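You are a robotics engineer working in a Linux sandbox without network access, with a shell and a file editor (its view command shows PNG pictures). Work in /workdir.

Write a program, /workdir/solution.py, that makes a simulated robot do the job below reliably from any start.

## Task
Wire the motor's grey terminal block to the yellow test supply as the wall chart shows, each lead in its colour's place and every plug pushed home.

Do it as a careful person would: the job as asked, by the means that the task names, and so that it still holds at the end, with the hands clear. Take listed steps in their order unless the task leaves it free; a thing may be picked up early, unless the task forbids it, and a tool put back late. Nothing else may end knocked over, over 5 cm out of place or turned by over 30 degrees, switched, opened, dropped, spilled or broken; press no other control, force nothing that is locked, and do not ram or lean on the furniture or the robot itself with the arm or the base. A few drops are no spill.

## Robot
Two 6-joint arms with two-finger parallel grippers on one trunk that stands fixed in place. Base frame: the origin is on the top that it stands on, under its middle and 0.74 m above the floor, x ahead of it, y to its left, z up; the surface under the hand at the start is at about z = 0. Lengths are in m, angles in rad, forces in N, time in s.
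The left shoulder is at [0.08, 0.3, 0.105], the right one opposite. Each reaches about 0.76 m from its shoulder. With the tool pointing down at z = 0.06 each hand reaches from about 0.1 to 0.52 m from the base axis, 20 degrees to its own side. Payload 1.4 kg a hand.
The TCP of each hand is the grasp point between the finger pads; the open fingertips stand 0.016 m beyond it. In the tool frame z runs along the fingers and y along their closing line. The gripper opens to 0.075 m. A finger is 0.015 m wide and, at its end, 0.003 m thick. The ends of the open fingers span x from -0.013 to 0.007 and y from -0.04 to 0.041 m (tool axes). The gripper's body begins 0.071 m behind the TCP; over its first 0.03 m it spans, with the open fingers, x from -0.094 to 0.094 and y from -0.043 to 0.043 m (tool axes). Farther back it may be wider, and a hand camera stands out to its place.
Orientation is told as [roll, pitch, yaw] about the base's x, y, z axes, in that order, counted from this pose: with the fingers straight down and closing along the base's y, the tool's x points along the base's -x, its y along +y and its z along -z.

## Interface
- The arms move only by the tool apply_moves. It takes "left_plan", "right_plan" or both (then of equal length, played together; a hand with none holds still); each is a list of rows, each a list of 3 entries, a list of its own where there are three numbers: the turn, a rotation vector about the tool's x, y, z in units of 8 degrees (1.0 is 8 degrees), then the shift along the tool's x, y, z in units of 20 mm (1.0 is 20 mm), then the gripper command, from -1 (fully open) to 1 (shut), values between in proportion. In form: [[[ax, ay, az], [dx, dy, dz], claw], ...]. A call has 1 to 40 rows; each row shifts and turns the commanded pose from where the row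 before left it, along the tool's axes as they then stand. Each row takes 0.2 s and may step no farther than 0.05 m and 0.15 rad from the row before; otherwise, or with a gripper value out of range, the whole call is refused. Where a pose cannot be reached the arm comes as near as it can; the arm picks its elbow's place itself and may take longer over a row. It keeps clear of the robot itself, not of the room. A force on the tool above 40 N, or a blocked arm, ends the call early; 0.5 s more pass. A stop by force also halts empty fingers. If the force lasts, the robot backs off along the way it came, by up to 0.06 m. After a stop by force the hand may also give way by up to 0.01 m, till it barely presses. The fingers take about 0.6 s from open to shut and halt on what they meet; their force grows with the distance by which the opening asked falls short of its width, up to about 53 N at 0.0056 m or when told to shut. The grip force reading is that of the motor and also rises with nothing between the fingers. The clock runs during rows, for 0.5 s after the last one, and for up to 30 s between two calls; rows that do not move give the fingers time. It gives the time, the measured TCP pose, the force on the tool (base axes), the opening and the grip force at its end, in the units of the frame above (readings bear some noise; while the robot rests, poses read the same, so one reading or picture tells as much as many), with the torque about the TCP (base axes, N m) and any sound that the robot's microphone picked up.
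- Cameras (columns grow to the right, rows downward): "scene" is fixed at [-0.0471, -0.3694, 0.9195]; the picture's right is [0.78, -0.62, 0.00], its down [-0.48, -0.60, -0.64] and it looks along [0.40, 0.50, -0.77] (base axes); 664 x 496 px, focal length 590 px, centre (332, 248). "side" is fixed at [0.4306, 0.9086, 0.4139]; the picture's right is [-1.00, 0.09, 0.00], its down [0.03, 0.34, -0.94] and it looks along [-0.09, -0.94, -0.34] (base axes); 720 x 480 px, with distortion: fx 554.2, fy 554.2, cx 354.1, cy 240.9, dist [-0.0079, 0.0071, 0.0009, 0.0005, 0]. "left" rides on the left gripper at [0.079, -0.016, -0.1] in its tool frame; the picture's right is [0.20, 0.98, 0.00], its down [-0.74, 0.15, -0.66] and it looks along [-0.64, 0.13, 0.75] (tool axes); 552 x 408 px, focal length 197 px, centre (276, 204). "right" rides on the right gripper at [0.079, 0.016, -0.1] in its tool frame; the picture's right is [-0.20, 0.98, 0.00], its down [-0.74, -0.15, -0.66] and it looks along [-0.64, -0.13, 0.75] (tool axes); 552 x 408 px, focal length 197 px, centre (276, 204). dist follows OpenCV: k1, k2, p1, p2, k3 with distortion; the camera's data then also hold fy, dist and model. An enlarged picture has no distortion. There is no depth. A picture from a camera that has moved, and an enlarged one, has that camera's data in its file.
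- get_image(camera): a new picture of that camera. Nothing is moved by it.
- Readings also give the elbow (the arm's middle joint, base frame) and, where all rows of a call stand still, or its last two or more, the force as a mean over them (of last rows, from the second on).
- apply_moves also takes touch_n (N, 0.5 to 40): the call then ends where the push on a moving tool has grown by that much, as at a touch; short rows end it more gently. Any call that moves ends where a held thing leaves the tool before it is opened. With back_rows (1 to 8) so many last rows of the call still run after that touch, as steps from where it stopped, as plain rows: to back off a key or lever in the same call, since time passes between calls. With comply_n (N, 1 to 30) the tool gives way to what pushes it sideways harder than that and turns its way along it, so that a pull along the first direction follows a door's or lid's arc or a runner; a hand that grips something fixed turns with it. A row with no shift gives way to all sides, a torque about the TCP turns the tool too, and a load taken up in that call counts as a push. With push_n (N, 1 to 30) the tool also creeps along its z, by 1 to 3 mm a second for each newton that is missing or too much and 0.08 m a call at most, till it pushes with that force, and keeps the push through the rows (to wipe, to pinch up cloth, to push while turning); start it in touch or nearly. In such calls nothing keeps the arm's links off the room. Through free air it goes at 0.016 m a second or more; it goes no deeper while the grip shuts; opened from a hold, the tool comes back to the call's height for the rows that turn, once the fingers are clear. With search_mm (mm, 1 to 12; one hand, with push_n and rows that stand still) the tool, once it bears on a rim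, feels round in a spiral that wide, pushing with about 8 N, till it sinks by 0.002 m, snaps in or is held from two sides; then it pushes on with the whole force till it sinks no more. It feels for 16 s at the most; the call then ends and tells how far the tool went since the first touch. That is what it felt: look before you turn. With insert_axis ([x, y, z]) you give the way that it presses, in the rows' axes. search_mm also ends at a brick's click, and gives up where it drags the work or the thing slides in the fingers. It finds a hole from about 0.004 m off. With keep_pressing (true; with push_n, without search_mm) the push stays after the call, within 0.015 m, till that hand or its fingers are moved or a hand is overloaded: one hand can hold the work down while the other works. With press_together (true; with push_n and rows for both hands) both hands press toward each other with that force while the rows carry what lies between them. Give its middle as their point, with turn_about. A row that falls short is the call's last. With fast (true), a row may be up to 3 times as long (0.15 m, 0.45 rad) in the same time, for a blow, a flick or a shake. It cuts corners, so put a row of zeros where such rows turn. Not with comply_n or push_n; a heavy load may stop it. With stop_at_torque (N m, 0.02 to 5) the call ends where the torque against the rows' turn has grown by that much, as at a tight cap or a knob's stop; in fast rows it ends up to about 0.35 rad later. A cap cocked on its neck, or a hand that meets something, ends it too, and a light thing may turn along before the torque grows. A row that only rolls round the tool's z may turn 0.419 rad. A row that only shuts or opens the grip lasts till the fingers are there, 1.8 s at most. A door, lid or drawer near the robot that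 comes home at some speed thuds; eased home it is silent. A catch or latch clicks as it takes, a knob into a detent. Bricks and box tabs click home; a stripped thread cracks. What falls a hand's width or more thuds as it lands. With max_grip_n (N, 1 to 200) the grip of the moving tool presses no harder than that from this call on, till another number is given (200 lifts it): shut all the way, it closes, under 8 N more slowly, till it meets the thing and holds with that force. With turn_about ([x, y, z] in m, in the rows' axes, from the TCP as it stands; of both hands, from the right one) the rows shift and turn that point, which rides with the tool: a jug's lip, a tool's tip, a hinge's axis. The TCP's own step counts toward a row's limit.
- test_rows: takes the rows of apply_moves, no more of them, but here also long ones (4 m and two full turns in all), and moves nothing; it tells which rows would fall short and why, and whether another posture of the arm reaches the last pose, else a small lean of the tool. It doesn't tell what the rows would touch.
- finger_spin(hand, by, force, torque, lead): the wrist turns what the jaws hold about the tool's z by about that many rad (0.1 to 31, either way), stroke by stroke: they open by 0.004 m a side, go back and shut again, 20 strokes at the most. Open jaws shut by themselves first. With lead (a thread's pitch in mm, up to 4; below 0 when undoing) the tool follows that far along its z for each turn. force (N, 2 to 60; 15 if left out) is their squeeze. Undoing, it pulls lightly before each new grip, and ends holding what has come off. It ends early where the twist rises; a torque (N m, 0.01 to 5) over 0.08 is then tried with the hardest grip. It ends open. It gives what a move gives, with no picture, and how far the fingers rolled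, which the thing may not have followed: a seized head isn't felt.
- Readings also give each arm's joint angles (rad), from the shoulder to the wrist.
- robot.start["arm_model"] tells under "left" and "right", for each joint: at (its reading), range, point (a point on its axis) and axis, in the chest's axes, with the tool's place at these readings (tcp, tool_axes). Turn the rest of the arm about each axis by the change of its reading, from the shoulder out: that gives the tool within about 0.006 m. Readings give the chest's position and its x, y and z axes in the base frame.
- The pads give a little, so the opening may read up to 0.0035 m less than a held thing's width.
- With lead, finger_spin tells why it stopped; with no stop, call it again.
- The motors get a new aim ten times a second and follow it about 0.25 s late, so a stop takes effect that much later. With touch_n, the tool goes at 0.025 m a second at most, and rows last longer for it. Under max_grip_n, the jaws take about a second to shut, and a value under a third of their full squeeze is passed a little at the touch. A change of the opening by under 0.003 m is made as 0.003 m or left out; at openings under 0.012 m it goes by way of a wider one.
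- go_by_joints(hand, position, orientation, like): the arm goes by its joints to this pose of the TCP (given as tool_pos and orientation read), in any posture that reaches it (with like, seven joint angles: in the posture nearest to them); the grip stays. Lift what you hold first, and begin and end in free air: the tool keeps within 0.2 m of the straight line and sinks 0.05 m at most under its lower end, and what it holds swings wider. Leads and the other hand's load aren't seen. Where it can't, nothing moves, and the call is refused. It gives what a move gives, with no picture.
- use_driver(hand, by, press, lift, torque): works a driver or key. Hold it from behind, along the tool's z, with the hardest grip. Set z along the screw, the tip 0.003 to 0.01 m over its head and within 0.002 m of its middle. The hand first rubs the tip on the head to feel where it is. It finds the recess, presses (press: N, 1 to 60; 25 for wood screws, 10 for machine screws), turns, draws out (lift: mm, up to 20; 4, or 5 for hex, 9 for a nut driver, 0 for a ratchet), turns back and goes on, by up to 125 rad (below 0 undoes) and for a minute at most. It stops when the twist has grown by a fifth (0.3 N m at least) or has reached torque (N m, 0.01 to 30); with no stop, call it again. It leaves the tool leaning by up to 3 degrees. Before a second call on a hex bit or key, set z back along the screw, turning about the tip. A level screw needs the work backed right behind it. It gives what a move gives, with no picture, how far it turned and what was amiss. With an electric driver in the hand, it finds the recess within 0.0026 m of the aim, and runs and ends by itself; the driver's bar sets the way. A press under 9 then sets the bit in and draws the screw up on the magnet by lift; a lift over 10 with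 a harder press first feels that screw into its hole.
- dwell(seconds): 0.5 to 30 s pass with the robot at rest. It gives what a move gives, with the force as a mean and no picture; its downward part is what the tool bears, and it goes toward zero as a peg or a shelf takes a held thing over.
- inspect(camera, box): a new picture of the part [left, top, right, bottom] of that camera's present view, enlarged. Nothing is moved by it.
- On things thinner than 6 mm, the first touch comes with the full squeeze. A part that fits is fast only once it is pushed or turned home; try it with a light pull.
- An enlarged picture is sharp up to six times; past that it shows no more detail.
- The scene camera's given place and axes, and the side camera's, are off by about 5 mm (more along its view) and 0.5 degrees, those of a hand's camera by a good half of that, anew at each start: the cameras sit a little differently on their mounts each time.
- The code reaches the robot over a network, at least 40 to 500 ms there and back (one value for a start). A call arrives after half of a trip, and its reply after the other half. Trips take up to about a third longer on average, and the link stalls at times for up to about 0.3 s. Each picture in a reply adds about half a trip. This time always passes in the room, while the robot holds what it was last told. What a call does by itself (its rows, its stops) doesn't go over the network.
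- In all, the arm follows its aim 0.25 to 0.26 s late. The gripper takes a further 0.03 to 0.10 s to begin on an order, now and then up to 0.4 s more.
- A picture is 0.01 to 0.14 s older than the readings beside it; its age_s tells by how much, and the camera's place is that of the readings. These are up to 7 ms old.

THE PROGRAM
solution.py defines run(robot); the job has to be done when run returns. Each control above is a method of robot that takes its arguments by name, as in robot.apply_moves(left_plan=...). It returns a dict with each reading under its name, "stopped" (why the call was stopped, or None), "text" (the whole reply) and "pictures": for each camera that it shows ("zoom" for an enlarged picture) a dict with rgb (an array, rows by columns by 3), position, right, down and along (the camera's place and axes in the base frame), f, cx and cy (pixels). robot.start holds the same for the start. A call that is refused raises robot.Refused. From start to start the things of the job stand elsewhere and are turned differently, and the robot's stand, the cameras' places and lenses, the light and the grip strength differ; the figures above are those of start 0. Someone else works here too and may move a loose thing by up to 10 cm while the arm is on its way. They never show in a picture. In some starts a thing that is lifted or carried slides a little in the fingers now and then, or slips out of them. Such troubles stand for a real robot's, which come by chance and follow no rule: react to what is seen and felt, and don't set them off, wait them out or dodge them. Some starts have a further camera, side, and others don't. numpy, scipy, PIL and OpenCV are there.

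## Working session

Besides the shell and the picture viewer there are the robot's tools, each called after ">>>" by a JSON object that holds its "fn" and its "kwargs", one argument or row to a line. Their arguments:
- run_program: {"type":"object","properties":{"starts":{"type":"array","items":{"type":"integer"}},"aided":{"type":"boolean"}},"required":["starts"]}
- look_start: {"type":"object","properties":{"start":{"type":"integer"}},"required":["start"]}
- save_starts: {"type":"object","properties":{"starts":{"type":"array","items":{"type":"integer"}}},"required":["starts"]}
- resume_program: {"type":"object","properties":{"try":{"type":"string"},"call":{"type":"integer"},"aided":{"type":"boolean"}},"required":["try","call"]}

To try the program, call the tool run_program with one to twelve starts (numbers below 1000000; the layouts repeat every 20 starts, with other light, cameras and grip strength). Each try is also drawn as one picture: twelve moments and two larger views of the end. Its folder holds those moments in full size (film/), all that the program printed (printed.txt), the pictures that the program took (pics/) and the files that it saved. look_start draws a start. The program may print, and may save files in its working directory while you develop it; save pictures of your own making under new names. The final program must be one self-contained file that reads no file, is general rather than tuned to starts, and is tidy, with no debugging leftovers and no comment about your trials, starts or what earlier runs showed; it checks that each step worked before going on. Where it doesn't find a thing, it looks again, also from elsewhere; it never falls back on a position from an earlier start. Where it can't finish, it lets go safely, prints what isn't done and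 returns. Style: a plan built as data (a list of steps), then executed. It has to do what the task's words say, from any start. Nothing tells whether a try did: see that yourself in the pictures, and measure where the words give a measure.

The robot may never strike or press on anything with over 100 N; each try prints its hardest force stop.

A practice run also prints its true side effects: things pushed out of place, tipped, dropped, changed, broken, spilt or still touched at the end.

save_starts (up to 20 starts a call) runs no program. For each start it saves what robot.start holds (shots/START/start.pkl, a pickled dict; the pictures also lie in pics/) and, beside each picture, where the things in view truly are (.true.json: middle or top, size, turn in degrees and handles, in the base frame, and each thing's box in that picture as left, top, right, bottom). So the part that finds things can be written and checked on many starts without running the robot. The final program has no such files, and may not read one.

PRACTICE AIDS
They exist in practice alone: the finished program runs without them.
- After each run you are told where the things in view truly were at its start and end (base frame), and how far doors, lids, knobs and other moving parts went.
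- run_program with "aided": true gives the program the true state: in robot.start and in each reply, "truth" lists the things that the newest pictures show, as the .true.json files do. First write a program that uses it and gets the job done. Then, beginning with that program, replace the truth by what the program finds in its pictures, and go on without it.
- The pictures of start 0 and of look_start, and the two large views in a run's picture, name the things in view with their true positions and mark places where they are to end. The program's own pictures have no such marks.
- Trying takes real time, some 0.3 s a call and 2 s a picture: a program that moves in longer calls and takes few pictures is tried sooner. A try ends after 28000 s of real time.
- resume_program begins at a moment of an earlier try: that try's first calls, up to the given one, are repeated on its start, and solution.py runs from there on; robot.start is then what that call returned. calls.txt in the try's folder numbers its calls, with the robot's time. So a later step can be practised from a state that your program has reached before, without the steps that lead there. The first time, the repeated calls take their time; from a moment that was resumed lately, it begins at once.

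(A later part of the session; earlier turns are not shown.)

```bash
cd /workdir; cat src/a_head.py src/b_arm.py
```

```text
"""Wire the motor's terminal block to the test supply as the wall chart shows.

One arm does the work. It calibrates itself on the sockets, then takes the plugs one by one:
it picks a plug up by its rear end, turns it upright in the fingers by leaning its pin on the
side of a wooden rack, guides the pin into its socket by eye and pushes it home.
"""
from collections import Counter, namedtuple
from contextlib import suppress
from copy import copy
from itertools import product

import cv2
import numpy as np
from scipy.optimize import least_squares
from scipy.spatial import cKDTree
from scipy.spatial.transform import Rotation

# The parts' dimensions (m).
SOCKET_PITCH, DISC_RADIUS, RING_HEIGHT = 0.042, 0.008, 0.0008
SUPPLY_TOP, BLOCK_TOP = 0.055, 0.040
RACK_TOP, RACK_LENGTH, RACK_WIDTH, RACK_PITCH, RACK_HOLE = 0.024, 0.15, 0.025, 0.038, 0.0023
BODY_RADIUS, BODY_LENGTH, PIN_RADIUS, PIN_LENGTH, TIP_RADIUS = 0.00645, 0.031, 0.002, 0.018, 0.0013
BOSS_FROM_REAR, BOSS_REACH, BOSS_RADIUS = 0.020, 0.0155, 0.003
CORD_LENGTH = 0.42

SOCKETS = ('L', 'N', 'E', 'F1', 'F2', 'B1', 'B2', 'FR')
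UP = np.array([0.0, 0.0, 1.0])


class Trouble(Exception):
    """A step did not work out."""


# ---------------------------------------------------------------------------- geometry

def unit(v):
    return v / np.linalg.norm(v, axis=-1, keepdims=True)


def dot(a, b):
    return np.sum(a * b, axis=-1)


def apply(matrix, vector):
    return np.einsum('...ij,...j->...i', matrix, np.asarray(vector, float))


def stack(*parts):
    return np.stack(np.broadcast_arrays(*parts), axis=-1)


def level(angle):
    """The horizontal unit vector with this heading."""
    return stack(np.cos(angle), np.sin(angle), 0.0)


def heading(v):
    return np.arctan2(v[..., 1], v[..., 0])


def turn(axis, angle):
    """Rotation matrices about the x (0), y (1) or z (2) axis."""
    matrix = np.zeros(np.shape(angle) + (3, 3))
    i, j = (axis + 1) % 3, (axis + 2) % 3
    matrix[..., axis, axis] = 1
    matrix[..., i, i] = matrix[..., j, j] = np.cos(angle)
    matrix[..., j, i] = np.sin(angle)
    matrix[..., i, j] = -np.sin(angle)
    return matrix


def from_vector(vector):
    return Rotation.from_rotvec(vector).as_matrix()


def to_vector(matrix):
    return Rotation.from_matrix(matrix).as_rotvec()


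def grid(*values):
    """All combinations of the values, as one flat array for each."""
    return [axis.ravel() for axis in np.meshgrid(*values, indexing='ij')]


def search(score, starts, spread, rounds=9, size=300):
    """The best parameters and their score: the best starts are varied at random, ever less."""
    random, tried = np.random.default_rng(0), np.asarray(starts, float)
    for shrink in np.geomspace(1, 0.04, rounds):
        best = tried[np.argsort(-score(tried))[:10]]
        changes = shrink * np.asarray(spread) * random.normal(size=(size, len(spread)))
        tried = np.vstack([best, best[random.integers(len(best), size=size)] + changes])
    scores = score(tried)
    return tried[np.argmax(scores)], scores.max()


# ---------------------------------------------------------------------------- the arm

HANG = np.diag([-1.0, 1.0, -1.0])
SHOULDER, UPPER_ARM = np.array([0.02, 0, 0.105]), np.array([0, 0, 0.264])
FOREARM, WRIST_LINK = np.array([0.245, 0, 0.06]), np.array([0, 0, -0.074])
WRIST_TO_TCP = np.array([0.044, 0, 0.1663])
LOWEST = np.array([-2.58, -1.536, 0.035, -1.536, -1.536, -2.059])
HIGHEST = np.array([2.58, 2.059, 3.054, 1.536, 1.536, 2.059])
STIFFNESS = np.array([80.0, 80, 80, 10, 10, 10])
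FRICTION = np.array([5, 13, 9, 10, 9, 7]) / 1000
SHAKE = np.outer([1.8, -1.6, 1.3, -1.1, 0.9, -0.7, 0.4, 0], FRICTION * [1, 1, -1, 1, -1, 1])
USUAL_ERRORS = np.r_[np.zeros(6), 0.02, 0, 0.03, 0.01]
OPEN = 0.075
FINGER = np.array([  # along a finger from its end: z, the lowest and the highest x, and the thickness
    (0.016, -0.005, 0.007, 0.003), (0.004, -0.017, 0.007, 0.005), (-0.008, -0.029, 0.008, 0.007),
    (-0.022, -0.043, 0.009, 0.011), (-0.036, -0.06, 0.011, 0.016), (-0.046, -0.096, 0.012, 0.018)])
PALM = np.vstack([stack(*grid(np.linspace(-0.096, 0.012, 5), np.linspace(-0.045, 0.045, 5), -0.062)),
                  stack(*grid((0.05, 0.094), (-0.03, 0, 0.03), -0.09))])


def finger_profile(z):
    return [np.interp(-z, -FINGER[:, 0], column) for column in FINGER.T[1:]]


def fingers_meet(points, opening, spare):
    """Which of the points, in the tool frame, lie between or in the fingers."""
    x, y, z = np.moveaxis(points, -1, 0)
    low, high, thickness = finger_profile(z)
    return (x > low - spare) & (x < high + spare) & (np.abs(y) < opening / 2 + thickness + spare) & (z < 0.016 + spare)


class Arm:
    """One arm. Joints and poses are true ones; the calibration links them to the readings."""

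    def __init__(self, robot, hand):
        self.robot, self.hand = robot, hand
        self.side = 1 if hand == 'left' else -1
        self.base = np.array([0.06, 0.3 * self.side, 0])
        self.errors = USUAL_ERRORS
        self.reply = robot.start
        self.aim = None
        self.opening = OPEN

    def links(self, q):
        """The elbow, the wrist's two joints and the tool's axes."""
        plane = turn(2, q[..., 0])
        elbow = self.base + apply(plane, SHOULDER + apply(turn(1, q[..., 1]), UPPER_ARM))
        knuckle = elbow + apply(plane @ turn(1, q[..., 1] + q[..., 2] - np.pi / 2), FOREARM)
        bent = plane @ turn(1, q[..., 1:4].sum(-1) - np.pi)
        axes = bent @ turn(0, q[..., 4]) @ turn(2, q[..., 5]) @ HANG
        return elbow, knuckle, knuckle + apply(bent, WRIST_LINK), axes

    def forward(self, q):
        wrist, axes = self.links(q)[2:]
        return wrist + apply(axes, WRIST_TO_TCP), axes

    def inverse(self, place, axes):
        """The joints for a pose; not a number where it is out of reach."""
        wrist = place - apply(axes, WRIST_TO_TCP) - self.base
        yaw = heading(wrist)
        local = turn(2, -yaw) @ axes @ HANG
        pitch = np.arctan2(local[..., 0, 2], local[..., 2, 2])
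        out = np.hypot(wrist[..., 0], wrist[..., 1]) - WRIST_LINK[2] * np.sin(pitch) - SHOULDER[0]
        high = wrist[..., 2] - WRIST_LINK[2] * np.cos(pitch) - SHOULDER[2]
        upper, fore, span = UPPER_ARM[2], np.linalg.norm(FOREARM), np.hypot(out, high)
        with np.errstate(invalid='ignore'):
            shoulder = np.arctan2(out, high) - np.arccos(
                (upper ** 2 + span ** 2 - fore ** 2) / (2 * upper * span))
            elbow = np.arctan2(FOREARM[2], FOREARM[0]) + np.arccos(
                (span ** 2 - upper ** 2 - fore ** 2) / (2 * upper * fore))
        return stack(yaw, shoulder, elbow, pitch + np.pi - shoulder - elbow,
                     np.arcsin(np.clip(-local[..., 1, 2], -1, 1)),
                     np.arctan2(local[..., 1, 0], local[..., 1, 1]))

    def error(self, q, errors=None):
        """True minus read joints: an offset for each, and a sag under the arm's weight."""
        errors = self.errors if errors is None else errors
        elbow, knuckle, wrist, axes = self.links(q)
        out, palm = level(q[..., 0]), wrist + 0.07 * axes[..., 2]
        levers = stack(0.0, dot(elbow + knuckle - 2 * self.base, out) / 2, dot(knuckle - elbow, out),
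                       dot(palm - knuckle, out), dot(wrist - palm, np.cross(UP, out)), 0.0)
        return errors[:6] + levers * np.r_[0, errors[6:], 0]

    def margin(self, q):
        """How far the joints are from their ends and the elbow from being straight (rad)."""
        read = q - self.error(q)
        room = np.minimum(read - LOWEST, HIGHEST - read).min(-1)
        return np.nan_to_num(np.minimum(room, read[..., 2] - 0.5), nan=-1.0)

    def jacobian(self, q, point):
        place, axes = self.forward(q + np.vstack([np.zeros(6), 1e-5 * np.eye(6)]))
        moved = place + apply(axes, point)
        return (moved[1:] - moved[0]).T / 1e-5

    def outline(self, q, opening):
        """Points on the hand's surface, in the base frame."""
        z, share, side = grid((0.016, 0.01, 0.004, -0.002, -0.008, -0.022, -0.036, -0.046), (0, 0.5, 1), (-1, 1))
        low, high, thickness = finger_profile(z)
        points = np.vstack([stack(low + share * (high - low), side * (opening / 2 + thickness), z), PALM])
        place, axes = self.forward(q)
        return place[..., None, :] + points @ np.swapaxes(axes, -1, -2)

    def reading(self, name):
        return self.reply[f'{self.hand}_{name}']

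    def read_pose(self):
        axes = Rotation.from_euler('xyz', self.reading('orientation')).as_matrix() @ HANG
        return np.array(self.reading('tool_pos')), axes

    def joints(self):
        read = self.inverse(*self.read_pose())
        return read + self.error(read)

    def pose(self):
        return self.forward(self.joints())

    def command(self, q):
        """The pose to ask for so that the joints truly come to q."""
        return self.forward(q - self.error(q - self.error(q)))

    def jump(self, q):
        """Go to q by the joints; the commanded pose is known afresh from there."""
        place, axes = self.command(q)
        angles = Rotation.from_matrix(axes @ HANG).as_euler('xyz')
        self.reply = self.robot.go_by_joints(
            hand=self.hand, position=place.tolist(), orientation=angles.tolist())
        self.aim = q

    def rows(self, path):
        places, axes = self.command(np.vstack([self.aim, *path]))
        back = np.swapaxes(axes[:-1], -1, -2)
        turns = to_vector(back @ axes[1:]) / np.radians(8)
        shifts = apply(back, np.diff(places, axis=0)) / 0.02
        claw = float(1 - 2 * self.opening / OPEN)
        return [[a.tolist(), b.tolist(), claw] for a, b in zip(turns, shifts)]

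    def play(self, path, **options):
        """Run through these joints, one row each, and return the replies' text."""
        text = ''
        for first in range(0, len(path), 40):
            part = path[first:first + 40]
            self.reply = self.robot.apply_moves(**{f'{self.hand}_plan': self.rows(part)}, **options)
            self.aim = part[-1]
            text += self.reply['text']
            if self.reply['stopped'] or 'out of reach' in self.reply['text']:
                reason = self.reply['stopped'] or 'out of reach'
                self.aim = self.joints()
                self.jump(self.aim)
                raise Trouble(f'the arm stopped: {reason}')
        return text

    def through(self, *goals, step=0.04, start=None):
        """A path through the goals, straight in the joints, with rows of at most step."""
        path, last = [], self.aim if start is None else start
        for goal in goals:
            places, axes = self.forward(np.linspace(last, goal, 17))
            shift = np.linalg.norm(np.diff(places, axis=0), axis=1).max()
            spin = np.linalg.norm(to_vector(np.swapaxes(axes[:-1], 1, 2) @ axes[1:]), axis=1).max()
            count = int(16 * max(shift / step, spin / 0.14)) + 1
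            path += list(np.linspace(last, goal, count + 1)[1:])
            last = goal
        return path

    def shifted(self, q, shift):
        """The joints with the tool shifted; it leans outward as far as the wrist needs."""
        place, axes = self.forward(q)
        leans = np.array([0] + [sign * angle for angle in np.arange(0.05, 0.8, 0.05) for sign in (-1, 1)])
        plane = turn(2, q[0])
        options = self.inverse(place + shift, plane @ turn(1, leans) @ plane.T @ axes)
        usable = np.flatnonzero(self.margin(options) > 0.02)
        if not usable.size:
            raise Trouble('the way is out of reach')
        return options[usable[0]]

    def line(self, q, shift, step=0.02):
        """A straight path from q."""
        count = int(np.linalg.norm(shift) / 0.02) + 1
        goals = [self.shifted(q, shift * (k + 1) / count) for k in range(count)]
        return self.through(*goals, step=step, start=q)

    def settle(self, q, step=0.02):
        """Go to q with a fading shake, which keeps the joints' friction from holding them off it."""
        self.play(self.through(q + SHAKE[0], step=step) + list(q + SHAKE[1:]))

    def glide(self, path, **options):
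        """Run through a path, leading each joint by its friction."""
        steps = np.diff([self.aim, *path], axis=0)
        lead = FRICTION * np.tanh(8 * steps / (np.abs(steps).max(1, keepdims=True) + 1e-9))
        return self.play(list(path + lead) + [path[-1] + lead[-1]], **options)

    def place_of(self, point):
        place, axes = self.pose()
        return place + axes @ point

    def relax(self):
        """Ask for the joints as they are, so that the arm pushes on nothing."""
        self.play([self.joints()])

    def trim(self, point, goal, way=None, within=0.0004):
        """Bend the wrist until a point of the tool would come to the goal by going on this way.

        Without a way, it is the one that the shoulder alone gives. Tells whether it had to.
        """
        for count in range(10):
            q = self.joints()
            rates = self.jacobian(q, point)
            rates = stack(rates[:, 3], rates[:, 4], rates[:, 1] if way is None else way)
            bend = np.linalg.solve(rates, goal - self.place_of(point))[:2]
            wanted = np.abs(bend) * np.linalg.norm(rates[:, :2], axis=0) > within
            if not wanted.any() or np.abs(bend).max() > 0.15:
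                break
            lead = np.sign(bend) * np.maximum(np.sign(bend) * (self.aim - q)[3:5], 0.6 * FRICTION[3:5])
            q[3:5] += wanted * (bend + lead)
            self.play([q])
        self.relax()
        return count > 0

    def nod(self, point, height):
        """Bring a point of the tool to this height by the shoulder alone."""
        q = self.joints()
        change = (height - self.place_of(point)[2]) / self.jacobian(q, point)[2, 1]
        goal = self.aim.copy()
        goal[1] = q[1] + change + np.sign(change) * FRICTION[1]
        self.play(self.through(goal, step=0.005) + [goal])

    def grip(self, opening, force=200):
        self.opening = opening
        self.play([self.aim] * 2, max_grip_n=force)
        return self.reading('grip_width')
```

```bash
cd /workdir; cat src/c_view.py src/d_plug.py src/e_bench.py
```

```text
# ---------------------------------------------------------------------------- pictures

WIDTH, HEIGHT = 552, 408
WIDE_BOX, HELD_BOX = (138, 20, 414, 224), (220, 124, 339, 212)
FINGERTIPS = np.array([[0.007, -0.039, 0.014], [0.007, 0.039, 0.014]])


class View:
    """A picture and the place and axes (right, down, along) of its camera."""

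    def __init__(self, picture):
        self.rgb, self.focal = picture['rgb'], picture['f']
        self.centre = np.array([picture['cx'], picture['cy']]) - 0.5
        self.place = np.array(picture['position'])
        self.axes = stack(picture['right'], picture['down'], picture['along'])
        self.read = self.joints = None

    def moved(self, place, axes):
        view = copy(self)
        view.place, view.axes = place, axes
        return view

    def project(self, points):
        local = (points - self.place) @ self.axes
        return self.centre + self.focal * local[..., :2] / np.maximum(local[..., 2:], 1e-3)

    def slopes(self, pixels):
        return (pixels - self.centre) / self.focal

    def rays(self, pixels):
        slopes = self.slopes(pixels)
        return unit(stack(slopes[..., 0], slopes[..., 1], 1.0) @ self.axes.T)

    def at_height(self, pixels, height):
        rays = self.rays(pixels)
        return self.place + rays * (height - self.place[2]) / np.minimum(rays[..., 2:], -1e-3)

    def scale(self, point):
        """Pixels to the metre at this point."""
        return self.focal / ((point - self.place) @ self.axes[:, 2])


def sample(image, pixels, outside=0.0):
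    """The image's values at pixels of any shape."""
    flat = np.asarray(pixels, np.float32).reshape(-1, 2)
    padded = np.pad(flat, ((0, 1024 - len(flat) % 1024), (0, 0))).reshape(-1, 1024, 2)
    values = cv2.remap(image, padded, None, cv2.INTER_LINEAR, borderValue=(outside,) * 4)
    return values.reshape(-1, *image.shape[2:])[:len(flat)].reshape(pixels.shape[:-1] + image.shape[2:])


def blur(image, sigma):
    return cv2.GaussianBlur(image.astype(np.float32), (0, 0), sigma)


class Camera:
    """The camera on a hand."""

    def __init__(self, arm):
        self.arm = arm
        self.whole = View(arm.reply['pictures'][arm.hand])
        place, axes = arm.read_pose()
        self.nominal = (self.whole.place - place) @ axes, axes.T @ self.whole.axes
        self.errors = np.zeros(6)

    def mount(self, errors=None):
        """The camera's place and axes in the tool frame."""
        errors = self.errors if errors is None else errors
        return self.nominal[0] + errors[:3], self.nominal[1] @ from_vector(errors[3:])

    def pose(self, q, errors=None):
        place, axes = self.arm.forward(q)
        offset, turned = self.mount(errors)
        return place + apply(axes, offset), axes @ turned

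    def take(self, box):
        view = View(self.arm.robot.inspect(camera=self.arm.hand, box=[int(v) for v in box])['pictures']['zoom'])
        axes = view.axes @ self.nominal[1].T
        view.read = self.arm.inverse(view.place - axes @ self.nominal[0], axes)
        view.joints = view.read + self.arm.error(view.read)
        view.place, view.axes = self.pose(view.joints)
        return view

    def zoom(self, point, half_height):
        """An enlarged picture around a point."""
        self.whole.place, self.whole.axes = self.pose(self.arm.joints())
        half = np.clip(half_height * self.whole.scale(point), HEIGHT / 12, HEIGHT / 2)
        half = np.array([half * WIDTH / HEIGHT, half])
        middle = np.clip(self.whole.project(point), half, np.array([WIDTH, HEIGHT]) - half)
        return self.take(np.round(np.r_[middle - half, middle + half]))


def dark_spots(view, height, radius):
    """The middles of the dark round spots of about this radius on a level surface."""
    grey = blur(view.rgb[..., :2].mean(2), 0.6)
    size = int(4 * radius * view.focal / (view.place[2] - height)) | 1
    ground = cv2.morphologyEx(grey, cv2.MORPH_CLOSE, np.ones((size, size), np.uint8))
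    spots = []
    for limit in (0.55, 0.7, 0.85):
        for outline in cv2.findContours(np.uint8(grey < limit * ground), cv2.RETR_LIST, cv2.CHAIN_APPROX_NONE)[0]:
            if len(outline) < 14:
                continue
            points = view.at_height(outline[:, 0].astype(float), height)
            weights = np.linalg.lstsq(stack(2 * points[:, 0], 2 * points[:, 1], 1.0),
                                      dot(points[:, :2], points[:, :2]), rcond=None)[0]
            middle = np.r_[weights[:2], height]
            radii = np.linalg.norm(points - middle, axis=1)
            if not 0.7 < radii.mean() / radius < 1.3 or radii.std() > 0.04 * radius + 0.35 / view.scale(middle):
                continue
            circle = radii.mean() * level(np.linspace(0, 2 * np.pi, 24, endpoint=False))
            hole, dark, around = (sample(grey, view.project(middle + k * circle)) for k in (0.1, 0.7, 1.4))
            if np.percentile(around, 20) > 1.2 * max(np.percentile(dark, 80), 1.1 * hole.mean()) and all(
                    np.linalg.norm(middle - spot) > radius for spot in spots):
                spots.append(middle)
    return np.array(spots).reshape(-1, 3)


def fingertips(views):
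    """The picture slopes of the two open fingertips, which alone stay dark in all views."""
    grey = blur(np.percentile([view.rgb.mean(2) for view in views], 85, axis=0), 0.7)
    tips = []
    for left, right in ((0, WIDTH // 2), (WIDTH // 2, WIDTH)):
        part = grey[HEIGHT // 2:, left:right]
        limit = (np.percentile(part, 2) + np.median(part)) / 2
        count, labels, stats, _ = cv2.connectedComponentsWithStats(np.uint8(part < limit))
        if count < 2:
            raise Trouble('the fingertips are not seen')
        rows, columns = np.nonzero(labels == 1 + np.argmax(stats[1:, cv2.CC_STAT_AREA]))
        tips.append([left + columns[rows <= rows.min() + 2].mean(), HEIGHT // 2 + rows.min() - 0.5])
    return views[0].slopes(np.array(tips))


# ---------------------------------------------------------------------------- colours and plugs

COLOURS = ('brown', 'blue', 'black', 'green')
PAD = np.array([-0.001, 0, 0.0095])  # where the fingers press on a plug, in the tool frame
HOLD = 0.005  # how far that is from the plug's rear


def tints(rgb):
    """The logarithms of green over red, of green over blue, and of the brightness."""
    red, green, blue = np.log(np.moveaxis(blur(rgb, 0.8), -1, 0) + 6)
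    return stack(green - red, green - blue, (red + green + blue) / 3)


def ramp(value, low, high):
    return np.clip((value - low) / (high - low), 0, 1).astype(np.float32)


def paint(view, white, scale):
    """For each colour of lead, and for wood, how surely each pixel shows it (0 to 1)."""
    a, b, light = np.moveaxis(tints(view.rgb) - np.r_[white, 0].astype(np.float32), -1, 0)
    size = int(0.024 * scale) | 1
    dark = cv2.morphologyEx(light, cv2.MORPH_CLOSE, np.ones((size, size), np.uint8)) - light
    return {
        'brown': np.minimum(ramp(-a - 0.5 * b, 0.07, 0.16), ramp(-a, 0.1, 0.28)),
        'blue': ramp(-b, 0.08, 0.42),
        'green': np.minimum(ramp(a, 0.25, 0.55), ramp(b, 0.1, 0.3)),
        'black': np.minimum(ramp(dark - 2.5 * (a + b), -0.1, 0.4) * ramp(dark, 0.15, 0.4),
                            ramp(np.hypot(a, b), 0.28, 0.16)),
        'wood': np.min([ramp(-a - 0.5 * b, 0.16, 0.09), ramp(b, 0.15, 0.27), ramp(b, 0.95, 0.8),
                        ramp(a, 0.02, -0.06)], 0)}


class Plug:
    """One pose of a plug, or many: the middle of its body, and the ways to its pin and to its cord."""

    def __init__(self, middle, axis, boss):
        self.middle, self.axis, self.boss = middle, axis, boss

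    @classmethod
    def at(cls, x):
        """From a place, a heading, a dip and a roll."""
        axes = turn(2, x[..., 3]) @ turn(1, x[..., 4]) @ turn(0, x[..., 5])
        return cls(x[..., :3], axes[..., 0], axes[..., 1])

    def along(self, distance):
        """The point on the axis so far from the rear."""
        return self.middle + (distance - BODY_LENGTH / 2) * self.axis

    def tip(self):
        return self.along(BODY_LENGTH + PIN_LENGTH)

    def outlet(self):
        return self.along(BOSS_FROM_REAR) + BOSS_REACH * self.boss

    def covers(self, view, points):
        """Which of the points the view shows on the plug or at its edge."""
        body = self.along(np.linspace(0.003, BODY_LENGTH - 0.003, 9)[:, None])
        spots = np.vstack([body, self.outlet() - np.outer((0, 0.004, 0.008), self.boss)])
        radii = np.r_[[BODY_RADIUS + 0.003] * 9, [BOSS_RADIUS + 0.0025] * 3]
        gaps = np.cross(unit(points - view.place)[:, None], spots - view.place)
        return (np.linalg.norm(gaps, axis=2) < radii).any(1)


def flanks(eye, start, end, radius, count=6):
    """Points on a cylinder's two straight edges as the eye sees them, and the outward ways there."""
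    side = unit(np.cross(end - start, start - eye))[..., None, :]
    line = start[..., None, :] + np.linspace(0, 1, count)[:, None] * (end - start)[..., None, :]
    ways = side * np.repeat([1, -1], count)[:, None]
    return np.concatenate([line, line], -2) + radius * ways, ways


def cap(eye, middle, outward, radius, count=5):
    """Points on the outline of a cylinder's end as the eye sees it, and the outward ways there."""
    sight = unit(middle - eye)
    slant = dot(sight, outward)[..., None]
    side = unit(np.cross(outward, sight))
    near, ahead = np.sign(slant) * np.cross(outward, side), unit(outward - slant * sight)
    across = np.linspace(-0.8, 0.8, count)[:, None]
    bulge = np.sqrt(1 - across ** 2)
    points = middle[..., None, :] + radius * (across * side[..., None, :] + bulge * near[..., None, :])
    return points, unit(across * (np.abs(slant) * side)[..., None, :] + bulge * ahead[..., None, :])


def contrast(view, image, edge, step):
    """The image's values just inside an edge less those just outside."""
    points, ways = edge
    inner, outer = (sample(image, view.project(points + shift * ways), np.nan) for shift in (-step, step))
    return np.nan_to_num(inner - outer)


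def body_score(view, mask, plug):
    rear, front = plug.along(0), plug.along(BODY_LENGTH)
    edges = (flanks(view.place, plug.along(0.002), plug.along(BODY_LENGTH - 0.002), BODY_RADIUS),
             cap(view.place, rear, -plug.axis, BODY_RADIUS), cap(view.place, front, plug.axis, BODY_RADIUS))
    inside = flanks(view.place, plug.along(0.004), plug.along(BODY_LENGTH - 0.004), 0.4 * BODY_RADIUS, 4)[0]
    steps = np.concatenate([contrast(view, mask, edge, 0.0016) for edge in edges], -1)
    return 0.7 * steps.mean(-1) + 0.3 * sample(mask, view.project(inside)).mean(-1)


def boss_score(view, mask, plug):
    edge = flanks(view.place, plug.outlet() - 0.006 * plug.boss, plug.outlet(), BOSS_RADIUS, 3)
    sides = contrast(view, mask, edge, 0.0016)
    return np.minimum(sides[..., :3], sides[..., 3:]).mean(-1)


def end_marks(view, plug):
    """How clearly a pin shows before the body, and how clearly ribs show on its rear."""
    image = np.log(blur(view.rgb, 0.0003 * view.scale(plug.middle)) + 15)
    side = unit(np.cross(plug.axis, plug.middle - view.place))
    offsets = np.linspace(-0.005, 0.005, 21)[:, None, None] * side
    pin = plug.along(np.linspace(BODY_LENGTH + 0.004, BODY_LENGTH + 0.015, 12)[:, None])
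    across = np.median(sample(image, view.project(pin + offsets)), axis=1)
    shine = np.minimum(*(np.linalg.norm(across[5:-5] - ground, axis=1) for ground in across[[0, -1]])).max()
    ribs = plug.along(np.linspace(0.002, 0.013, 45)[:, None]) + BODY_RADIUS * np.cross(side, plug.axis)
    along = sample(image, view.project(ribs + 0.4 * offsets)).mean((0, 2))
    return shine, np.median(np.abs(along[5:-5] - (along[:-10] + along[10:]) / 2))


def fit_plug(views, masks, guess):
    """The plug that the masks show near the guess, how well it fits, and how sure its pin's end is."""
    masks = [blur(mask, 0.0007 * view.scale(guess)) for view, mask in zip(views, masks)]
    doubt = 1 if len(views) == 1 else 0.25

    def body(x):
        plug = Plug.at(x)
        low = x[..., 2] - BODY_LENGTH / 2 * np.abs(np.sin(x[..., 4])) - BODY_RADIUS * np.abs(np.cos(x[..., 4]))
        unlikely = (40 * np.maximum(-0.002 - low, 0) + doubt * 8 * np.clip(low - 0.003, 0, 0.01)
                    + doubt * 0.2 * np.minimum(np.abs(plug.axis[..., 2]), 0.5))
        return np.mean([body_score(view, mask, plug) for view, mask in zip(views, masks)], 0) - unlikely

    x, y, z = grid(*[np.arange(-0.03, 0.0301, 0.003)] * 2, np.arange(BODY_RADIUS, 0.066, 0.005))
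    places = stack(guess[0] + x, guess[1] + y, z)
    thick = np.min([sample(blur(mask, 0.004 * view.scale(guess)), view.project(places))
                    for view, mask in zip(views, masks)], 0)
    places = places[np.argsort(2 * np.hypot(x, y) + 3 * doubt * z - thick)[:40]]
    index, angle, dip = grid(np.arange(len(places)), np.radians(np.arange(0, 180, 20)), np.radians([0, -35, 35, 75]))
    best, quality = search(body, np.c_[places[index], angle, dip, 0 * dip], [0.003, 0.003, 0.003, 0.2, 0.15, 0])
    choices = []
    for x in (best, best * [1, 1, 1, 1, -1, 1] + [0, 0, 0, np.pi, 0, 0]):
        rolled = x + np.outer(np.radians(np.arange(0, 360, 10)), np.eye(6)[5])
        plugs = Plug.at(rolled)
        bosses = np.mean([boss_score(view, mask, plugs) for view, mask in zip(views, masks)], 0)
        bosses -= plugs.outlet()[:, 2] < -0.002
        plug = Plug.at(rolled[np.argmax(bosses)])
        shine, ribs = np.mean([end_marks(view, plug) for view in views], 0)
        choices.append((bosses.max() + 0.6 * shine + 6 * ribs, plug))
    (worse, _), (better, plug) = sorted(choices, key=lambda choice: choice[0])
    return plug, quality, better - worse


def refit_plug(view, mask, plug):
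    """The plug as one more view shows it, shifted and turned on the level, and how well it fits."""
    mask = blur(mask, 0.0007 * view.scale(plug.middle))

    def moved(x):
        spin = turn(2, x[..., 2])
        return Plug(plug.middle + x * [1, 1, 0], apply(spin, plug.axis), apply(spin, plug.boss))

    def score(x):
        return body_score(view, mask, moved(x)) + 0.2 * boss_score(view, mask, moved(x))

    across = np.arange(-0.008, 0.0081, 0.002)
    best, quality = search(score, stack(*grid(across, across, 0.0)), [0.001, 0.001, 0.05])
    return moved(best), quality


def lumps(view, mask, height, least, most):
    """The places where the mask shows something whose half width lies in this range."""
    depth = cv2.distanceTransform(np.uint8(blur(mask, 1.0) > 0.45), cv2.DIST_L2, 5)
    depth = blur(depth, 1.5)
    rows, columns = np.nonzero((depth > 2) & (depth >= cv2.dilate(depth, np.ones((15, 15), np.uint8))))
    points = view.at_height(stack(columns, rows).astype(float), height)
    half = depth[rows, columns] / view.scale(points)
    return points[(half > least) & (half < most)]


def hull(views, masks, middle, reach):
    """The points in the space around the middle that the masks cover wherever they are in view."""
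    across = np.arange(-reach, reach, 0.002)
    points = stack(*grid(across + middle[0], across + middle[1], np.arange(0.002, 0.07, 0.002)))
    values = np.array([sample(blur(mask, 1.5), view.project(points), np.nan) for view, mask in zip(views, masks)])
    return points[((values > 0.7).sum(0) >= 2) & ~(values < 0.4).any(0)]


def held_plug(x):
    """A plug in the tool frame, from its tilt in the fingers' plane, two shifts, the hold and a skew."""
    tilt, shift, aside, hold, skew = np.moveaxis(x, -1, 0)
    axis = unit(stack(np.sin(tilt), skew, np.cos(tilt)))
    middle = PAD + stack(shift * np.cos(tilt), aside, -shift * np.sin(tilt))
    return Plug(middle + (BODY_LENGTH / 2 - hold)[..., None] * axis, axis, None)


def fit_held(views, masks):
    """The plug between the fingers and how well it fits, from views given in the tool frame."""
    eye, scale = views[0].place, views[0].scale(PAD)
    masks = [blur(mask, 0.0005 * scale) for mask in masks]
    images = [np.log(blur(view.rgb, 0.0002 * scale) + 15) for view in views]

    def oddness(x):
        odd = (x[:, 1:] - [0, 0, HOLD, 0]) / [0.002, 0.001, 0.004, 0.06]
        return 0.012 * dot(odd, odd)

    def body(plug):
        return (flanks(eye, plug.along(0.022), plug.along(BODY_LENGTH), BODY_RADIUS, 4),
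                cap(eye, plug.along(BODY_LENGTH), plug.axis, BODY_RADIUS, 8))

    def by_colour(x):
        edges = body(held_plug(x))
        return np.mean([contrast(view, mask, edge, 0.0012).mean(-1)
                        for view, mask in zip(views, masks) for edge in edges], 0) - oddness(x)

    def by_edges(x):
        plug = held_plug(x)
        edges = (*body(plug), cap(eye, plug.along(0), -plug.axis, BODY_RADIUS - 0.0005),
                 flanks(eye, plug.along(0.039), plug.along(0.046), PIN_RADIUS, 4),
                 cap(eye, plug.tip(), plug.axis, TIP_RADIUS))
        total = 0
        for (edge, weight), (view, image) in product(zip(edges, (0.25, 0.3, 0.1, 0.15, 0.2)), zip(views, images)):
            steps = np.linalg.norm(contrast(view, image, edge, 0.0004), axis=-1)
            total += weight * (steps / (steps + 0.3)).mean(-1) / len(views)
        return total + 0.5 * by_colour(x)

    tilt, shift, hold = grid(np.radians(np.arange(-30, 75, 3)), (-0.002, 0, 0.002), np.arange(0.001, 0.013, 0.002))
    rough, quality = search(by_colour, stack(tilt, shift, 0.0, hold, 0.0), [0.05, 0.001, 0.0005, 0.001, 0.02])
    return held_plug(search(by_edges, [rough], [0.03, 0.001, 0.0003, 0.0015, 0.015], rounds=14)[0]), quality


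def fit_socket(view, guess, reach):
    """The middle of the socket's dark disc near the guess, and how clear its rim is."""
    image = np.log(blur(view.rgb[..., :2].mean(2), 0.0002 * view.scale(guess)) + 15)
    ways = level(np.linspace(0, 2 * np.pi, 48, endpoint=False))

    def score(x):
        rim = stack(x[:, 0], x[:, 1], guess[2])[:, None] + DISC_RADIUS * ways
        return np.clip(-contrast(view, image, (rim, ways), 0.0005), -0.3, 1).mean(-1)

    across = np.arange(-reach, reach, 0.0007)
    best, quality = search(score, guess[:2] + stack(*grid(across, across)), [0.0005, 0.0005], rounds=5, size=100)
    return np.r_[best, guess[2]], quality


# ---------------------------------------------------------------------------- the bench

class Row:
    """Evenly spaced sockets or holes, counted from the left. The pose is x, y, z and heading."""

    def __init__(self, count, pitch, top, radius):
        self.count, self.pitch, self.top, self.radius = count, pitch, top, radius
        self.pose = None

    def points(self, pose=None):
        pose = self.pose if pose is None else pose
        return pose[:3] + np.outer(self.pitch * (np.arange(self.count) - (self.count - 1) / 2), level(pose[3]))

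    def solid(self, length, before, behind):
        """The box around the row: so long, and reaching so far to the robot and away from it."""
        middle = self.pose[:3] + level(self.pose[3] + np.pi / 2) * (behind - before) / 2
        return Solid(middle, self.pose[3], length, before + behind, self.pose[2])


class Solid:
    """An upright box that stands on the bench."""

    def __init__(self, middle, angle, length, width, top):
        self.middle, self.axes = np.r_[middle[:2], top / 2], turn(2, angle)
        self.half = np.array([length, width, top]) / 2

    def distance(self, points):
        beyond = np.abs((points - self.middle) @ self.axes) - self.half
        return np.linalg.norm(np.maximum(beyond, 0), axis=-1) + np.minimum(beyond.max(-1), 0)

    def hides(self, eye, points):
        """Whether the box lies between the eye and each of the points."""
        start, way = (eye - self.middle) @ self.axes, (points - eye) @ self.axes + 1e-9
        near, far = (-self.half - start) / way, (self.half - start) / way
        enter, leave = np.minimum(near, far).max(-1), np.maximum(near, far).min(-1)
        return (enter < leave) & (enter < 1) & (leave > 0)


class Bench:
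    """What stands fixed around the arm."""

    def __init__(self, arm):
        self.supply = Row(3, SOCKET_PITCH, SUPPLY_TOP, DISC_RADIUS)
        self.block = Row(5, SOCKET_PITCH, BLOCK_TOP, DISC_RADIUS)
        self.racks = []
        self.plugged = {}
        self.robot = [Solid(arm.base, 0, 0.07, 0.07, 0.16), Solid(np.array([-0.2, 0]), 0, 0.49, 0.09, 0.5),
                      Solid(arm.base * [1, -1, 1], 0, 0.2, 0.2, 0.45)]

    def rows(self):
        return [row for row in (self.supply, self.block, *self.racks) if row.pose is not None]

    def socket(self, name):
        return np.vstack([self.supply.points(), self.block.points()])[SOCKETS.index(name)]

    def white(self, views):
        """The tint that the grey block's top has in these views."""
        top = self.block.points()[:, None] + 0.013 * level(np.arange(8) * np.pi / 4)
        values = np.concatenate([sample(tints(view.rgb), view.project(top), np.nan) for view in views]).reshape(-1, 3)
        return np.median(values[values[:, 2] < np.log(235), :2], axis=0)

    def boxes(self):
        """The supply, the block, the motor, the wall and the rear of the neighbouring workplace."""
        solids = []
        if self.supply.pose is not None:
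            solids.append(self.supply.solid(0.147, 0.045, 0.04))
        if self.block.pose is not None:
            middle, angle = self.block.pose[:3], self.block.pose[3]
            ahead = level(angle + np.pi / 2)
            solids += [self.block.solid(0.23, 0.045, 0.04),
                       Solid(middle + 0.15 * ahead, angle, 0.2, 0.16, 0.135),
                       Solid(middle + 0.37 * ahead, angle, 2.0, 0.2, 1.0),
                       Solid(middle + 0.17 * ahead + 0.54 * level(angle), angle, 0.6, 0.2, 0.3)]
        return solids

    def solids(self):
        plugs = [Solid(self.socket(name), 0, 0.018, 0.018, self.socket(name)[2] + BODY_LENGTH)
                 for name in self.plugged]
        racks = [rack.solid(RACK_LENGTH, RACK_WIDTH / 2, RACK_WIDTH / 2) for rack in self.racks]
        return self.robot + self.boxes() + racks + plugs

    def clearance(self, points):
        """The least distance of each set of points from the solids."""
        return np.min([solid.distance(points).min(-1) for solid in self.solids()], axis=0)

    def on_bench(self, points):
        """Which of the points lie in the open part of the bench before the sockets."""
        middle = (self.supply.pose[:3] + self.block.pose[:3]) / 2
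        local = (points - middle) @ turn(2, self.block.pose[3] + np.pi / 2)
        return (np.abs(local[..., :2] - [-0.16, 0]) < [0.24, 0.4]).all(-1) & np.all(
            [solid.distance(points) > 0 for solid in self.robot + self.boxes()], 0)

    def shows(self, view, points):
        """Which of the points lie in the view's picture with no fixed thing before them."""
        pixels = view.project(points)
        inside = ((pixels > 0) & (pixels < np.array(view.rgb.shape[1::-1]) - 1)).all(-1)
        return inside & ~np.any([solid.hides(view.place, points) for solid in self.robot + self.boxes()], 0)


def fit_rack(views, masks, guess):
    """The pose of the rack that the wood masks show near the guess, and how well it fits."""
    along, across = np.linspace(-0.06, 0.06, 7), np.array([-0.006, 0.006])
    edge = np.r_[[(x, side * RACK_WIDTH / 2, 0) for x in along for side in (-1, 1)],
                 [(side * RACK_LENGTH / 2, y, 0) for y in across for side in (-1, 1, -1, 1)]]
    ways = np.trunc(edge / [RACK_LENGTH / 2, RACK_WIDTH / 2, 1] * 1.001)

    def score(x):
        inner, outer = (stack(x[:, 0], x[:, 1], RACK_TOP)[:, None] + (edge + step * ways) @ turn(2, -x[:, 2])
                        for step in (-0.004, 0.004))
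        steps = np.array([sample(mask, view.project(inner), np.nan) - np.minimum(*(
            sample(mask, view.project(outer * [1, 1, level]), np.nan) for level in (0, 1)))
            for view, mask in zip(views, masks)])
        return (np.nansum(steps, 0) / np.maximum(np.isfinite(steps).sum(0), 1)).mean(-1)

    angle, shift = grid(np.radians(np.arange(0, 180, 6)), np.arange(-0.07, 0.071, 0.01))
    best, quality = search(score, np.c_[guess[:2] + shift[:, None] * level(angle)[:, :2], angle], [0.005, 0.005, 0.05])
    return np.r_[best[:2], RACK_TOP, best[2]], quality
```

```bash
cd /workdir; cat src/f_job.py
```

```text
# ---------------------------------------------------------------------------- looking around

SURVEY_BOXES = ((38, 0, 276, 176), (276, 0, 514, 176))


class Worker:
    """An arm with its camera: moves clear of things, looks, and calibrates itself."""

    def __init__(self, robot, hand):
        self.arm = Arm(robot, hand)
        self.camera = Camera(self.arm)
        self.bench = Bench(self.arm)
        self.sightings = []
        self.tips = self.white = self.tour = None
        self.load = np.zeros((0, 3))
        self.leads, self.guesses = {}, {}
        self.arm.jump(self.arm.joints())

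    def room(self, q, opening=None):
        """The distance of the hand and its load from the solids and from a layer of loose things."""
        place, axes = self.arm.forward(q)
        points = np.concatenate([self.arm.outline(q, self.arm.opening if opening is None else opening),
                                 place[..., None, :] + self.load @ np.swapaxes(axes, -1, -2)], -2)
        return np.minimum(self.bench.clearance(points), points[..., 2].min(-1) - 0.04)

    def travel(self, goal, step=0.04):
        """Go to the goal through free air, arching over what is in the way."""
        arm, start = self.arm, self.arm.aim
        share = np.linspace(0, 1, 13)[:, None]
        wanted = min(0.03, self.room(start) - 0.002, self.room(goal) - 0.002)
        arch = np.minimum(1, 4 * np.minimum(share, 1 - share))
        best = None
        for rise, outward in sorted(product((0, 0.08, 0.16, 0.3), (0, 0.15, 0.3)), key=sum):
            way = start + share * (goal - start) - arch * np.array([0, rise, outward, 0, 0, 0])
            lack = max(wanted - self.room(way).min(), 0) + max(-arm.margin(way).min(), 0)
            if best is None or lack < best[0] - 1e-4:
                best = lack, way
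        if best[0] > 0.02:
            raise Trouble('there is no free way')
        arm.play(arm.through(*best[1][3::3], step=step) + [goal])

    def viewpoints(self, target, distance, rows=(80, 120)):
        """Joints from which the target shows in the free part of the picture, and the lines of sight."""
        roll, pitch, swing, row = grid(np.radians(np.arange(-90, 91, 22.5)), np.radians(np.arange(-60, 31, 10)),
                                       np.radians([-20, 0, 20]), rows)
        offset, turned = self.camera.mount()
        slopes = self.camera.whole.slopes(stack(WIDTH / 2, row))
        sight = unit(stack(slopes[:, 0], slopes[:, 1], 1.0)) @ turned.T
        axes = turn(2, heading(target - self.arm.base)) @ turn(1, pitch) @ turn(0, swing) @ turn(2, roll) @ HANG
        q = self.arm.inverse(target - apply(axes, offset + distance * sight), axes)
        sights = apply(axes, sight)
        usable = (self.arm.margin(q) > 0.08) & (sights[:, 2] < -0.65)
        usable[usable] = self.room(q[usable]) > 0.02
        return q[usable], sights[usable]

    def approach(self, q, shift, stop=0.0):
        """Travel to q shifted by so much, and come in straight until stop is left of the way."""
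        near = self.arm.shifted(q, unit(shift) * stop)
        path = self.arm.line(q, shift)
        self.travel(path[-1])
        place = self.arm.forward(q)[0]
        self.arm.play([p for p in path[::-1] if np.linalg.norm(self.arm.forward(p)[0] - place) > stop] + [near])
        return near

    def look_at(self, target, distance, sight=-UP, square=0.0, unlike=()):
        """Bring the camera to see the target, as nearly along this line of sight as it can.

        With square, the picture's width is kept across the bench; unlike are lines of sight to keep
        away from. Returns the line of sight, or None if it did not get there.
        """
        around = target + np.vstack([0.015 * level(np.arange(6) * np.pi / 3), 0 * UP]) + 0.002 * UP
        for stretch in (1, 1.25, 1.5, 2):
            q, sights = self.viewpoints(target, distance * stretch)
            if not len(q):
                continue
            eyes, axes = self.camera.pose(q)
            hidden = np.any([solid.hides(eyes[:, None], around) for solid in self.bench.solids()], 0).mean(-1)
            cost = (np.linalg.norm(sights - sight, axis=1) + 0.15 * np.linalg.norm(q - self.arm.aim, axis=1)
                    + square * np.abs(axes[:, 0, 0]) + 4 * hidden)
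            for other in unlike:
                cost += 3 * np.maximum(0.6 - np.linalg.norm(sights - other, axis=1), 0)
            for best in np.argsort(cost)[:9:4]:
                with suppress(Trouble):
                    self.travel(q[best])
                    return sights[best]
        return None

    def look_around(self, target, half_height, count=3):
        """Enlarged views of the target from different sides."""
        self.arm.grip(0)
        views, sights = [], []
        for angle in heading(target - self.arm.base) + np.arange(count) * 2 * np.pi / count:
            sight = self.look_at(target, 0.2, unit(0.4 * level(angle) - UP), unlike=sights)
            if sight is not None:
                sights.append(sight)
                views.append(self.camera.zoom(target, half_height))
        return views

    def find_row(self, row, guesses):
        """Look at the guessed places until the whole row of sockets is seen."""
        for guess in guesses:
            for aside in (0, 0.4, -0.4):
                if self.look_at(np.r_[guess[:2], row.top], 0.22, unit(np.array([0.5, aside, -1])), square=2) is None:
                    break
                view = self.camera.take((96, 0, 456, 266))
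                points = dark_spots(view, row.top, row.radius)
                around = points[:, None] + 0.012 * level(np.arange(12) * np.pi / 6)
                _, green, blue = np.moveaxis(sample(blur(view.rgb, 1), view.project(around)), -1, 0)
                yellow = np.sum(blue < 0.6 * green, axis=1) >= 3
                points = points[yellow == (row is self.bench.supply)]
                gaps = np.linalg.norm(points[:, None] - points, axis=2)
                points = points[(np.abs(gaps - row.pitch) < 0.25 * row.pitch).any(1)]
                if not len(points):
                    continue
                points, guess = points[np.argsort(-points[:, 1])], points.mean(0)
                steps = np.diff(points, axis=0)
                if len(points) == row.count and np.abs(steps - steps.mean(0)).max() < 0.2 * row.pitch:
                    row.pose = np.r_[guess, heading(steps.mean(0))]
                    return
        raise Trouble('the sockets are not found')

    def sight_rows(self, view):
        """Note the known sockets and holes that the view shows."""
        for row in self.bench.rows():
            for spot in dark_spots(view, row.top, row.radius):
                misses = np.linalg.norm(row.points() - spot, axis=1)
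                if misses.min() < 0.35 * row.pitch:
                    self.sightings.append((row, np.argmin(misses), view.read, view.slopes(view.project(spot))))

    def adjust(self):
        """Fit the joints' errors, the camera's mount and the rows to all sightings."""
        arm, camera, rows = self.arm, self.camera, self.bench.rows()
        owners, places, reads, slopes = zip(*self.sightings)
        firsts = np.cumsum([0] + [row.count for row in rows])
        index = [firsts[rows.index(row)] + place for row, place in zip(owners, places)]
        reads, slopes = np.array(reads), np.array(slopes)
        spread = np.r_[0.002, [0.05] * 5, [0.01] * 4, [0.003] * 3, [0.006] * 3]
        usual = np.r_[USUAL_ERRORS, np.zeros(6)]
        before = np.array([row.pose for row in rows])
        before[:, 2] = [row.top for row in rows]

        def misses(x):
            poses = x[16:].reshape(-1, 4)
            points = np.vstack([row.points(pose) for row, pose in zip(rows, poses)])[index]
            place, axes = camera.pose(reads + arm.error(reads, x[:10]), x[10:16])
            local = np.einsum('ni,nij->nj', points - place, axes)
            parts = [(local[:, :2] - slopes * local[:, 2:]) / 0.0006, (x[:16] - usual) / spread,
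                     (poses - before) / [0.05, 0.05, 0.0004, 0.3]]
            if self.tips is not None:
                offset, turned = camera.mount(x[10:16])
                local = (FINGERTIPS - offset) @ turned
                parts.append((local[:, :2] - self.tips * local[:, 2:]) / 0.0003)
            return np.concatenate([part.ravel() for part in parts])

        guess = np.r_[arm.errors, camera.errors, before.ravel()]
        x = least_squares(misses, guess, loss='soft_l1', f_scale=2, x_scale=0.01).x
        asked = arm.aim - arm.error(arm.aim - arm.error(arm.aim))
        arm.errors, camera.errors = x[:10], x[10:16]
        arm.aim = asked + arm.error(asked)
        for row, pose in zip(rows, x[16:].reshape(-1, 4)):
            row.pose = pose
        return 0.0006 * np.median(np.abs(misses(x)[:slopes.size]))

    def calibrate(self):
        """See the sockets from many postures, and the fingertips with them."""
        targets = [self.bench.socket(name) for name in ('N', 'F2', 'B2')]
        options = np.vstack([self.viewpoints(target, distance, rows=(100,))[0]
                             for target in targets for distance in (0.18, 0.25)])
        chosen = [self.arm.aim]
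        for _ in range(12):
            gaps = np.linalg.norm((options[:, None] - np.array(chosen)) * [2, 1, 1, 1, 1, 0.5], axis=2)
            chosen.append(options[np.argmax(gaps.min(1))])
        views, left = [], chosen[1:]
        while left:
            with suppress(Trouble):
                self.travel(left.pop(np.argmin([np.abs(q - self.arm.aim).max() for q in left])))
                views.append(self.camera.take(WIDE_BOX))
                self.sight_rows(views[-1])
            if len(self.sightings) > 4:
                self.adjust()
        self.tips = fingertips(views)
        self.white = self.bench.white(views)
        if len(self.sightings) < 15 or self.adjust() > 0.0015:
            raise Trouble('the pictures of the sockets do not agree')

    def survey_poses(self, ground):
        """A few postures from which all these points on the bench are seen well."""
        arm = self.arm
        yaw, out, high, pitch, roll = grid(np.radians(np.arange(-135, 136, 15)), np.arange(0.1, 0.5, 0.08),
                                           (0.14, 0.2), np.radians([-45, -25, 0, 20]), np.radians([-80, 0, 80]))
        q = arm.inverse(arm.base + out[:, None] * level(yaw) + np.outer(high, UP),
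                        turn(2, yaw) @ turn(1, pitch) @ turn(2, roll) @ HANG)
        q = q[arm.margin(q) > 0.08]
        q = q[self.room(q, 0) > 0.035]
        place, axes = self.camera.pose(q)
        way = ground - place[:, None]
        local = way @ axes
        pixels = self.camera.whole.centre + self.camera.whole.focal * local[..., :2] / np.maximum(local[..., 2:], 1e-3)
        seen = (np.abs(pixels - [276, 88]) < [225, 78]).all(-1) & (local[..., 2] > 0)
        for solid in self.bench.robot + self.bench.boxes():
            seen &= ~solid.hides(place[:, None], ground)
        quality = seen * np.clip((-unit(way)[..., 2] - 0.5) / 0.25, 0, 1) * np.clip((0.45 - local[..., 2]) / 0.12, 0, 1)
        poses, covered = [], np.zeros(len(ground))
        while True:
            gains = np.maximum(quality - covered, 0).sum(1)
            if gains.max() < 0.015 * len(ground):
                return sorted(poses, key=lambda joints: joints[0])
            poses.append(q[np.argmax(gains)])
            covered = np.maximum(covered, quality[np.argmax(gains)])

    def survey(self):
        """Look over the bench; note where the leads lie and, the likeliest first, where plugs may."""
        bench = self.bench
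        if self.tour is None:
            ground = stack(*grid(np.arange(-0.38, 0.06, 0.025), np.arange(-0.38, 0.36, 0.025)), 0.005)
            ground += (bench.supply.pose[:3] + bench.block.pose[:3]) / 2 * [1, 1, 0]
            self.tour = self.survey_poses(ground[bench.clearance(ground[:, None]) > 0.01])
        if abs(self.tour[-1][0] - self.arm.aim[0]) < abs(self.tour[0][0] - self.arm.aim[0]):
            self.tour.reverse()
        self.arm.grip(0)
        views = []
        for q in self.tour:
            with suppress(Trouble):
                self.travel(q)
                views += [self.camera.take(box) for box in SURVEY_BOXES]
        paints = [paint(view, self.white, view.focal / 0.27) for view in views]
        for colour in COLOURS:
            lead, fits = [], []
            for view, masks in zip(views, paints):
                rows, columns = np.nonzero(blur(masks[colour], 1.5)[::4, ::4] > 0.75)
                points = view.at_height(4.0 * stack(columns, rows), 0.004)
                lead.append(points[self.seen_well(view, points)])
                points = lumps(view, masks[colour], 0.008, 0.0038, 0.011)
                fits += [fit_plug([view], [masks[colour]], point) for point in points[self.seen_well(view, points)]]
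            self.leads[colour] = np.unique(np.round(np.vstack(lead) / 0.004), axis=0) * 0.004
            self.guesses[colour] = []
            for plug, quality, sure in sorted(fits, key=lambda fit: -fit[1] - 0.05 * min(fit[2], 2)):
                if quality > 0.55 and all(np.linalg.norm((plug.middle - other)[:2]) > 0.018
                                          for other in self.guesses[colour]):
                    self.guesses[colour].append(plug.middle)
        return views, paints

    def seen_well(self, view, points):
        steep = unit(view.place - points)[:, 2] > 0.5
        return steep & self.bench.on_bench(points) & self.bench.shows(view, points)

    def find_racks(self, views, paints):
        """Find the wooden racks in the survey, and take their holes into the calibration."""
        bench, masks = self.bench, [blur(masks['wood'], 2) for masks in paints]
        points = [lumps(view, mask, RACK_TOP, 0.008, 0.025) for view, mask in zip(views, masks)]
        points = np.vstack([some[self.seen_well(view, some)] for view, some in zip(views, points)])
        fits = []
        while len(points):
            fits.append(fit_rack(views, masks, points[0]))
            pose = fits[-1][0]
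            points = points[1:][Solid(pose, pose[3], RACK_LENGTH, RACK_WIDTH, RACK_TOP).distance(points[1:]) > 0.02]
        for pose, quality in sorted(fits, key=lambda fit: -fit[1]):
            if quality > 0.68 and all(np.linalg.norm(pose[:2] - rack.pose[:2]) > 0.1 for rack in bench.racks):
                bench.racks.append(Row(4, RACK_PITCH, RACK_TOP, RACK_HOLE))
                bench.racks[-1].pose = pose
        if not bench.racks:
            raise Trouble('no rack is found')
        for rack in bench.racks:
            for view in self.look_around(rack.pose[:3], 0.075, count=4):
                self.sight_rows(view)
        self.adjust()


def locate_supply(robot):
    """Roughly where the scene camera shows yellow things on the bench, the largest first."""
    view = View(robot.start['pictures']['scene'])
    hue, saturation, value = cv2.split(cv2.cvtColor(cv2.GaussianBlur(view.rgb, (0, 0), 1), cv2.COLOR_RGB2HSV))
    yellow = np.uint8((hue >= 17) & (hue <= 35) & (saturation > 150) & (value > 60))
    _, _, stats, middles = cv2.connectedComponentsWithStats(cv2.morphologyEx(yellow, cv2.MORPH_OPEN, np.ones((5, 5))))
    points = view.at_height(middles[1:][np.argsort(-stats[1:, cv2.CC_STAT_AREA])], 0.7 * SUPPLY_TOP)
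    return [point for point in points if 0.2 < point[0] < 0.6 and abs(point[1]) < 0.8]


def park(arm):
    """Draw the hand back and up, turned to its own side."""
    yaw = 0.7 * arm.side
    arm.jump(arm.inverse(arm.base + 0.22 * level(yaw) + 0.2 * UP, turn(2, yaw) @ turn(1, -0.4) @ HANG))
```

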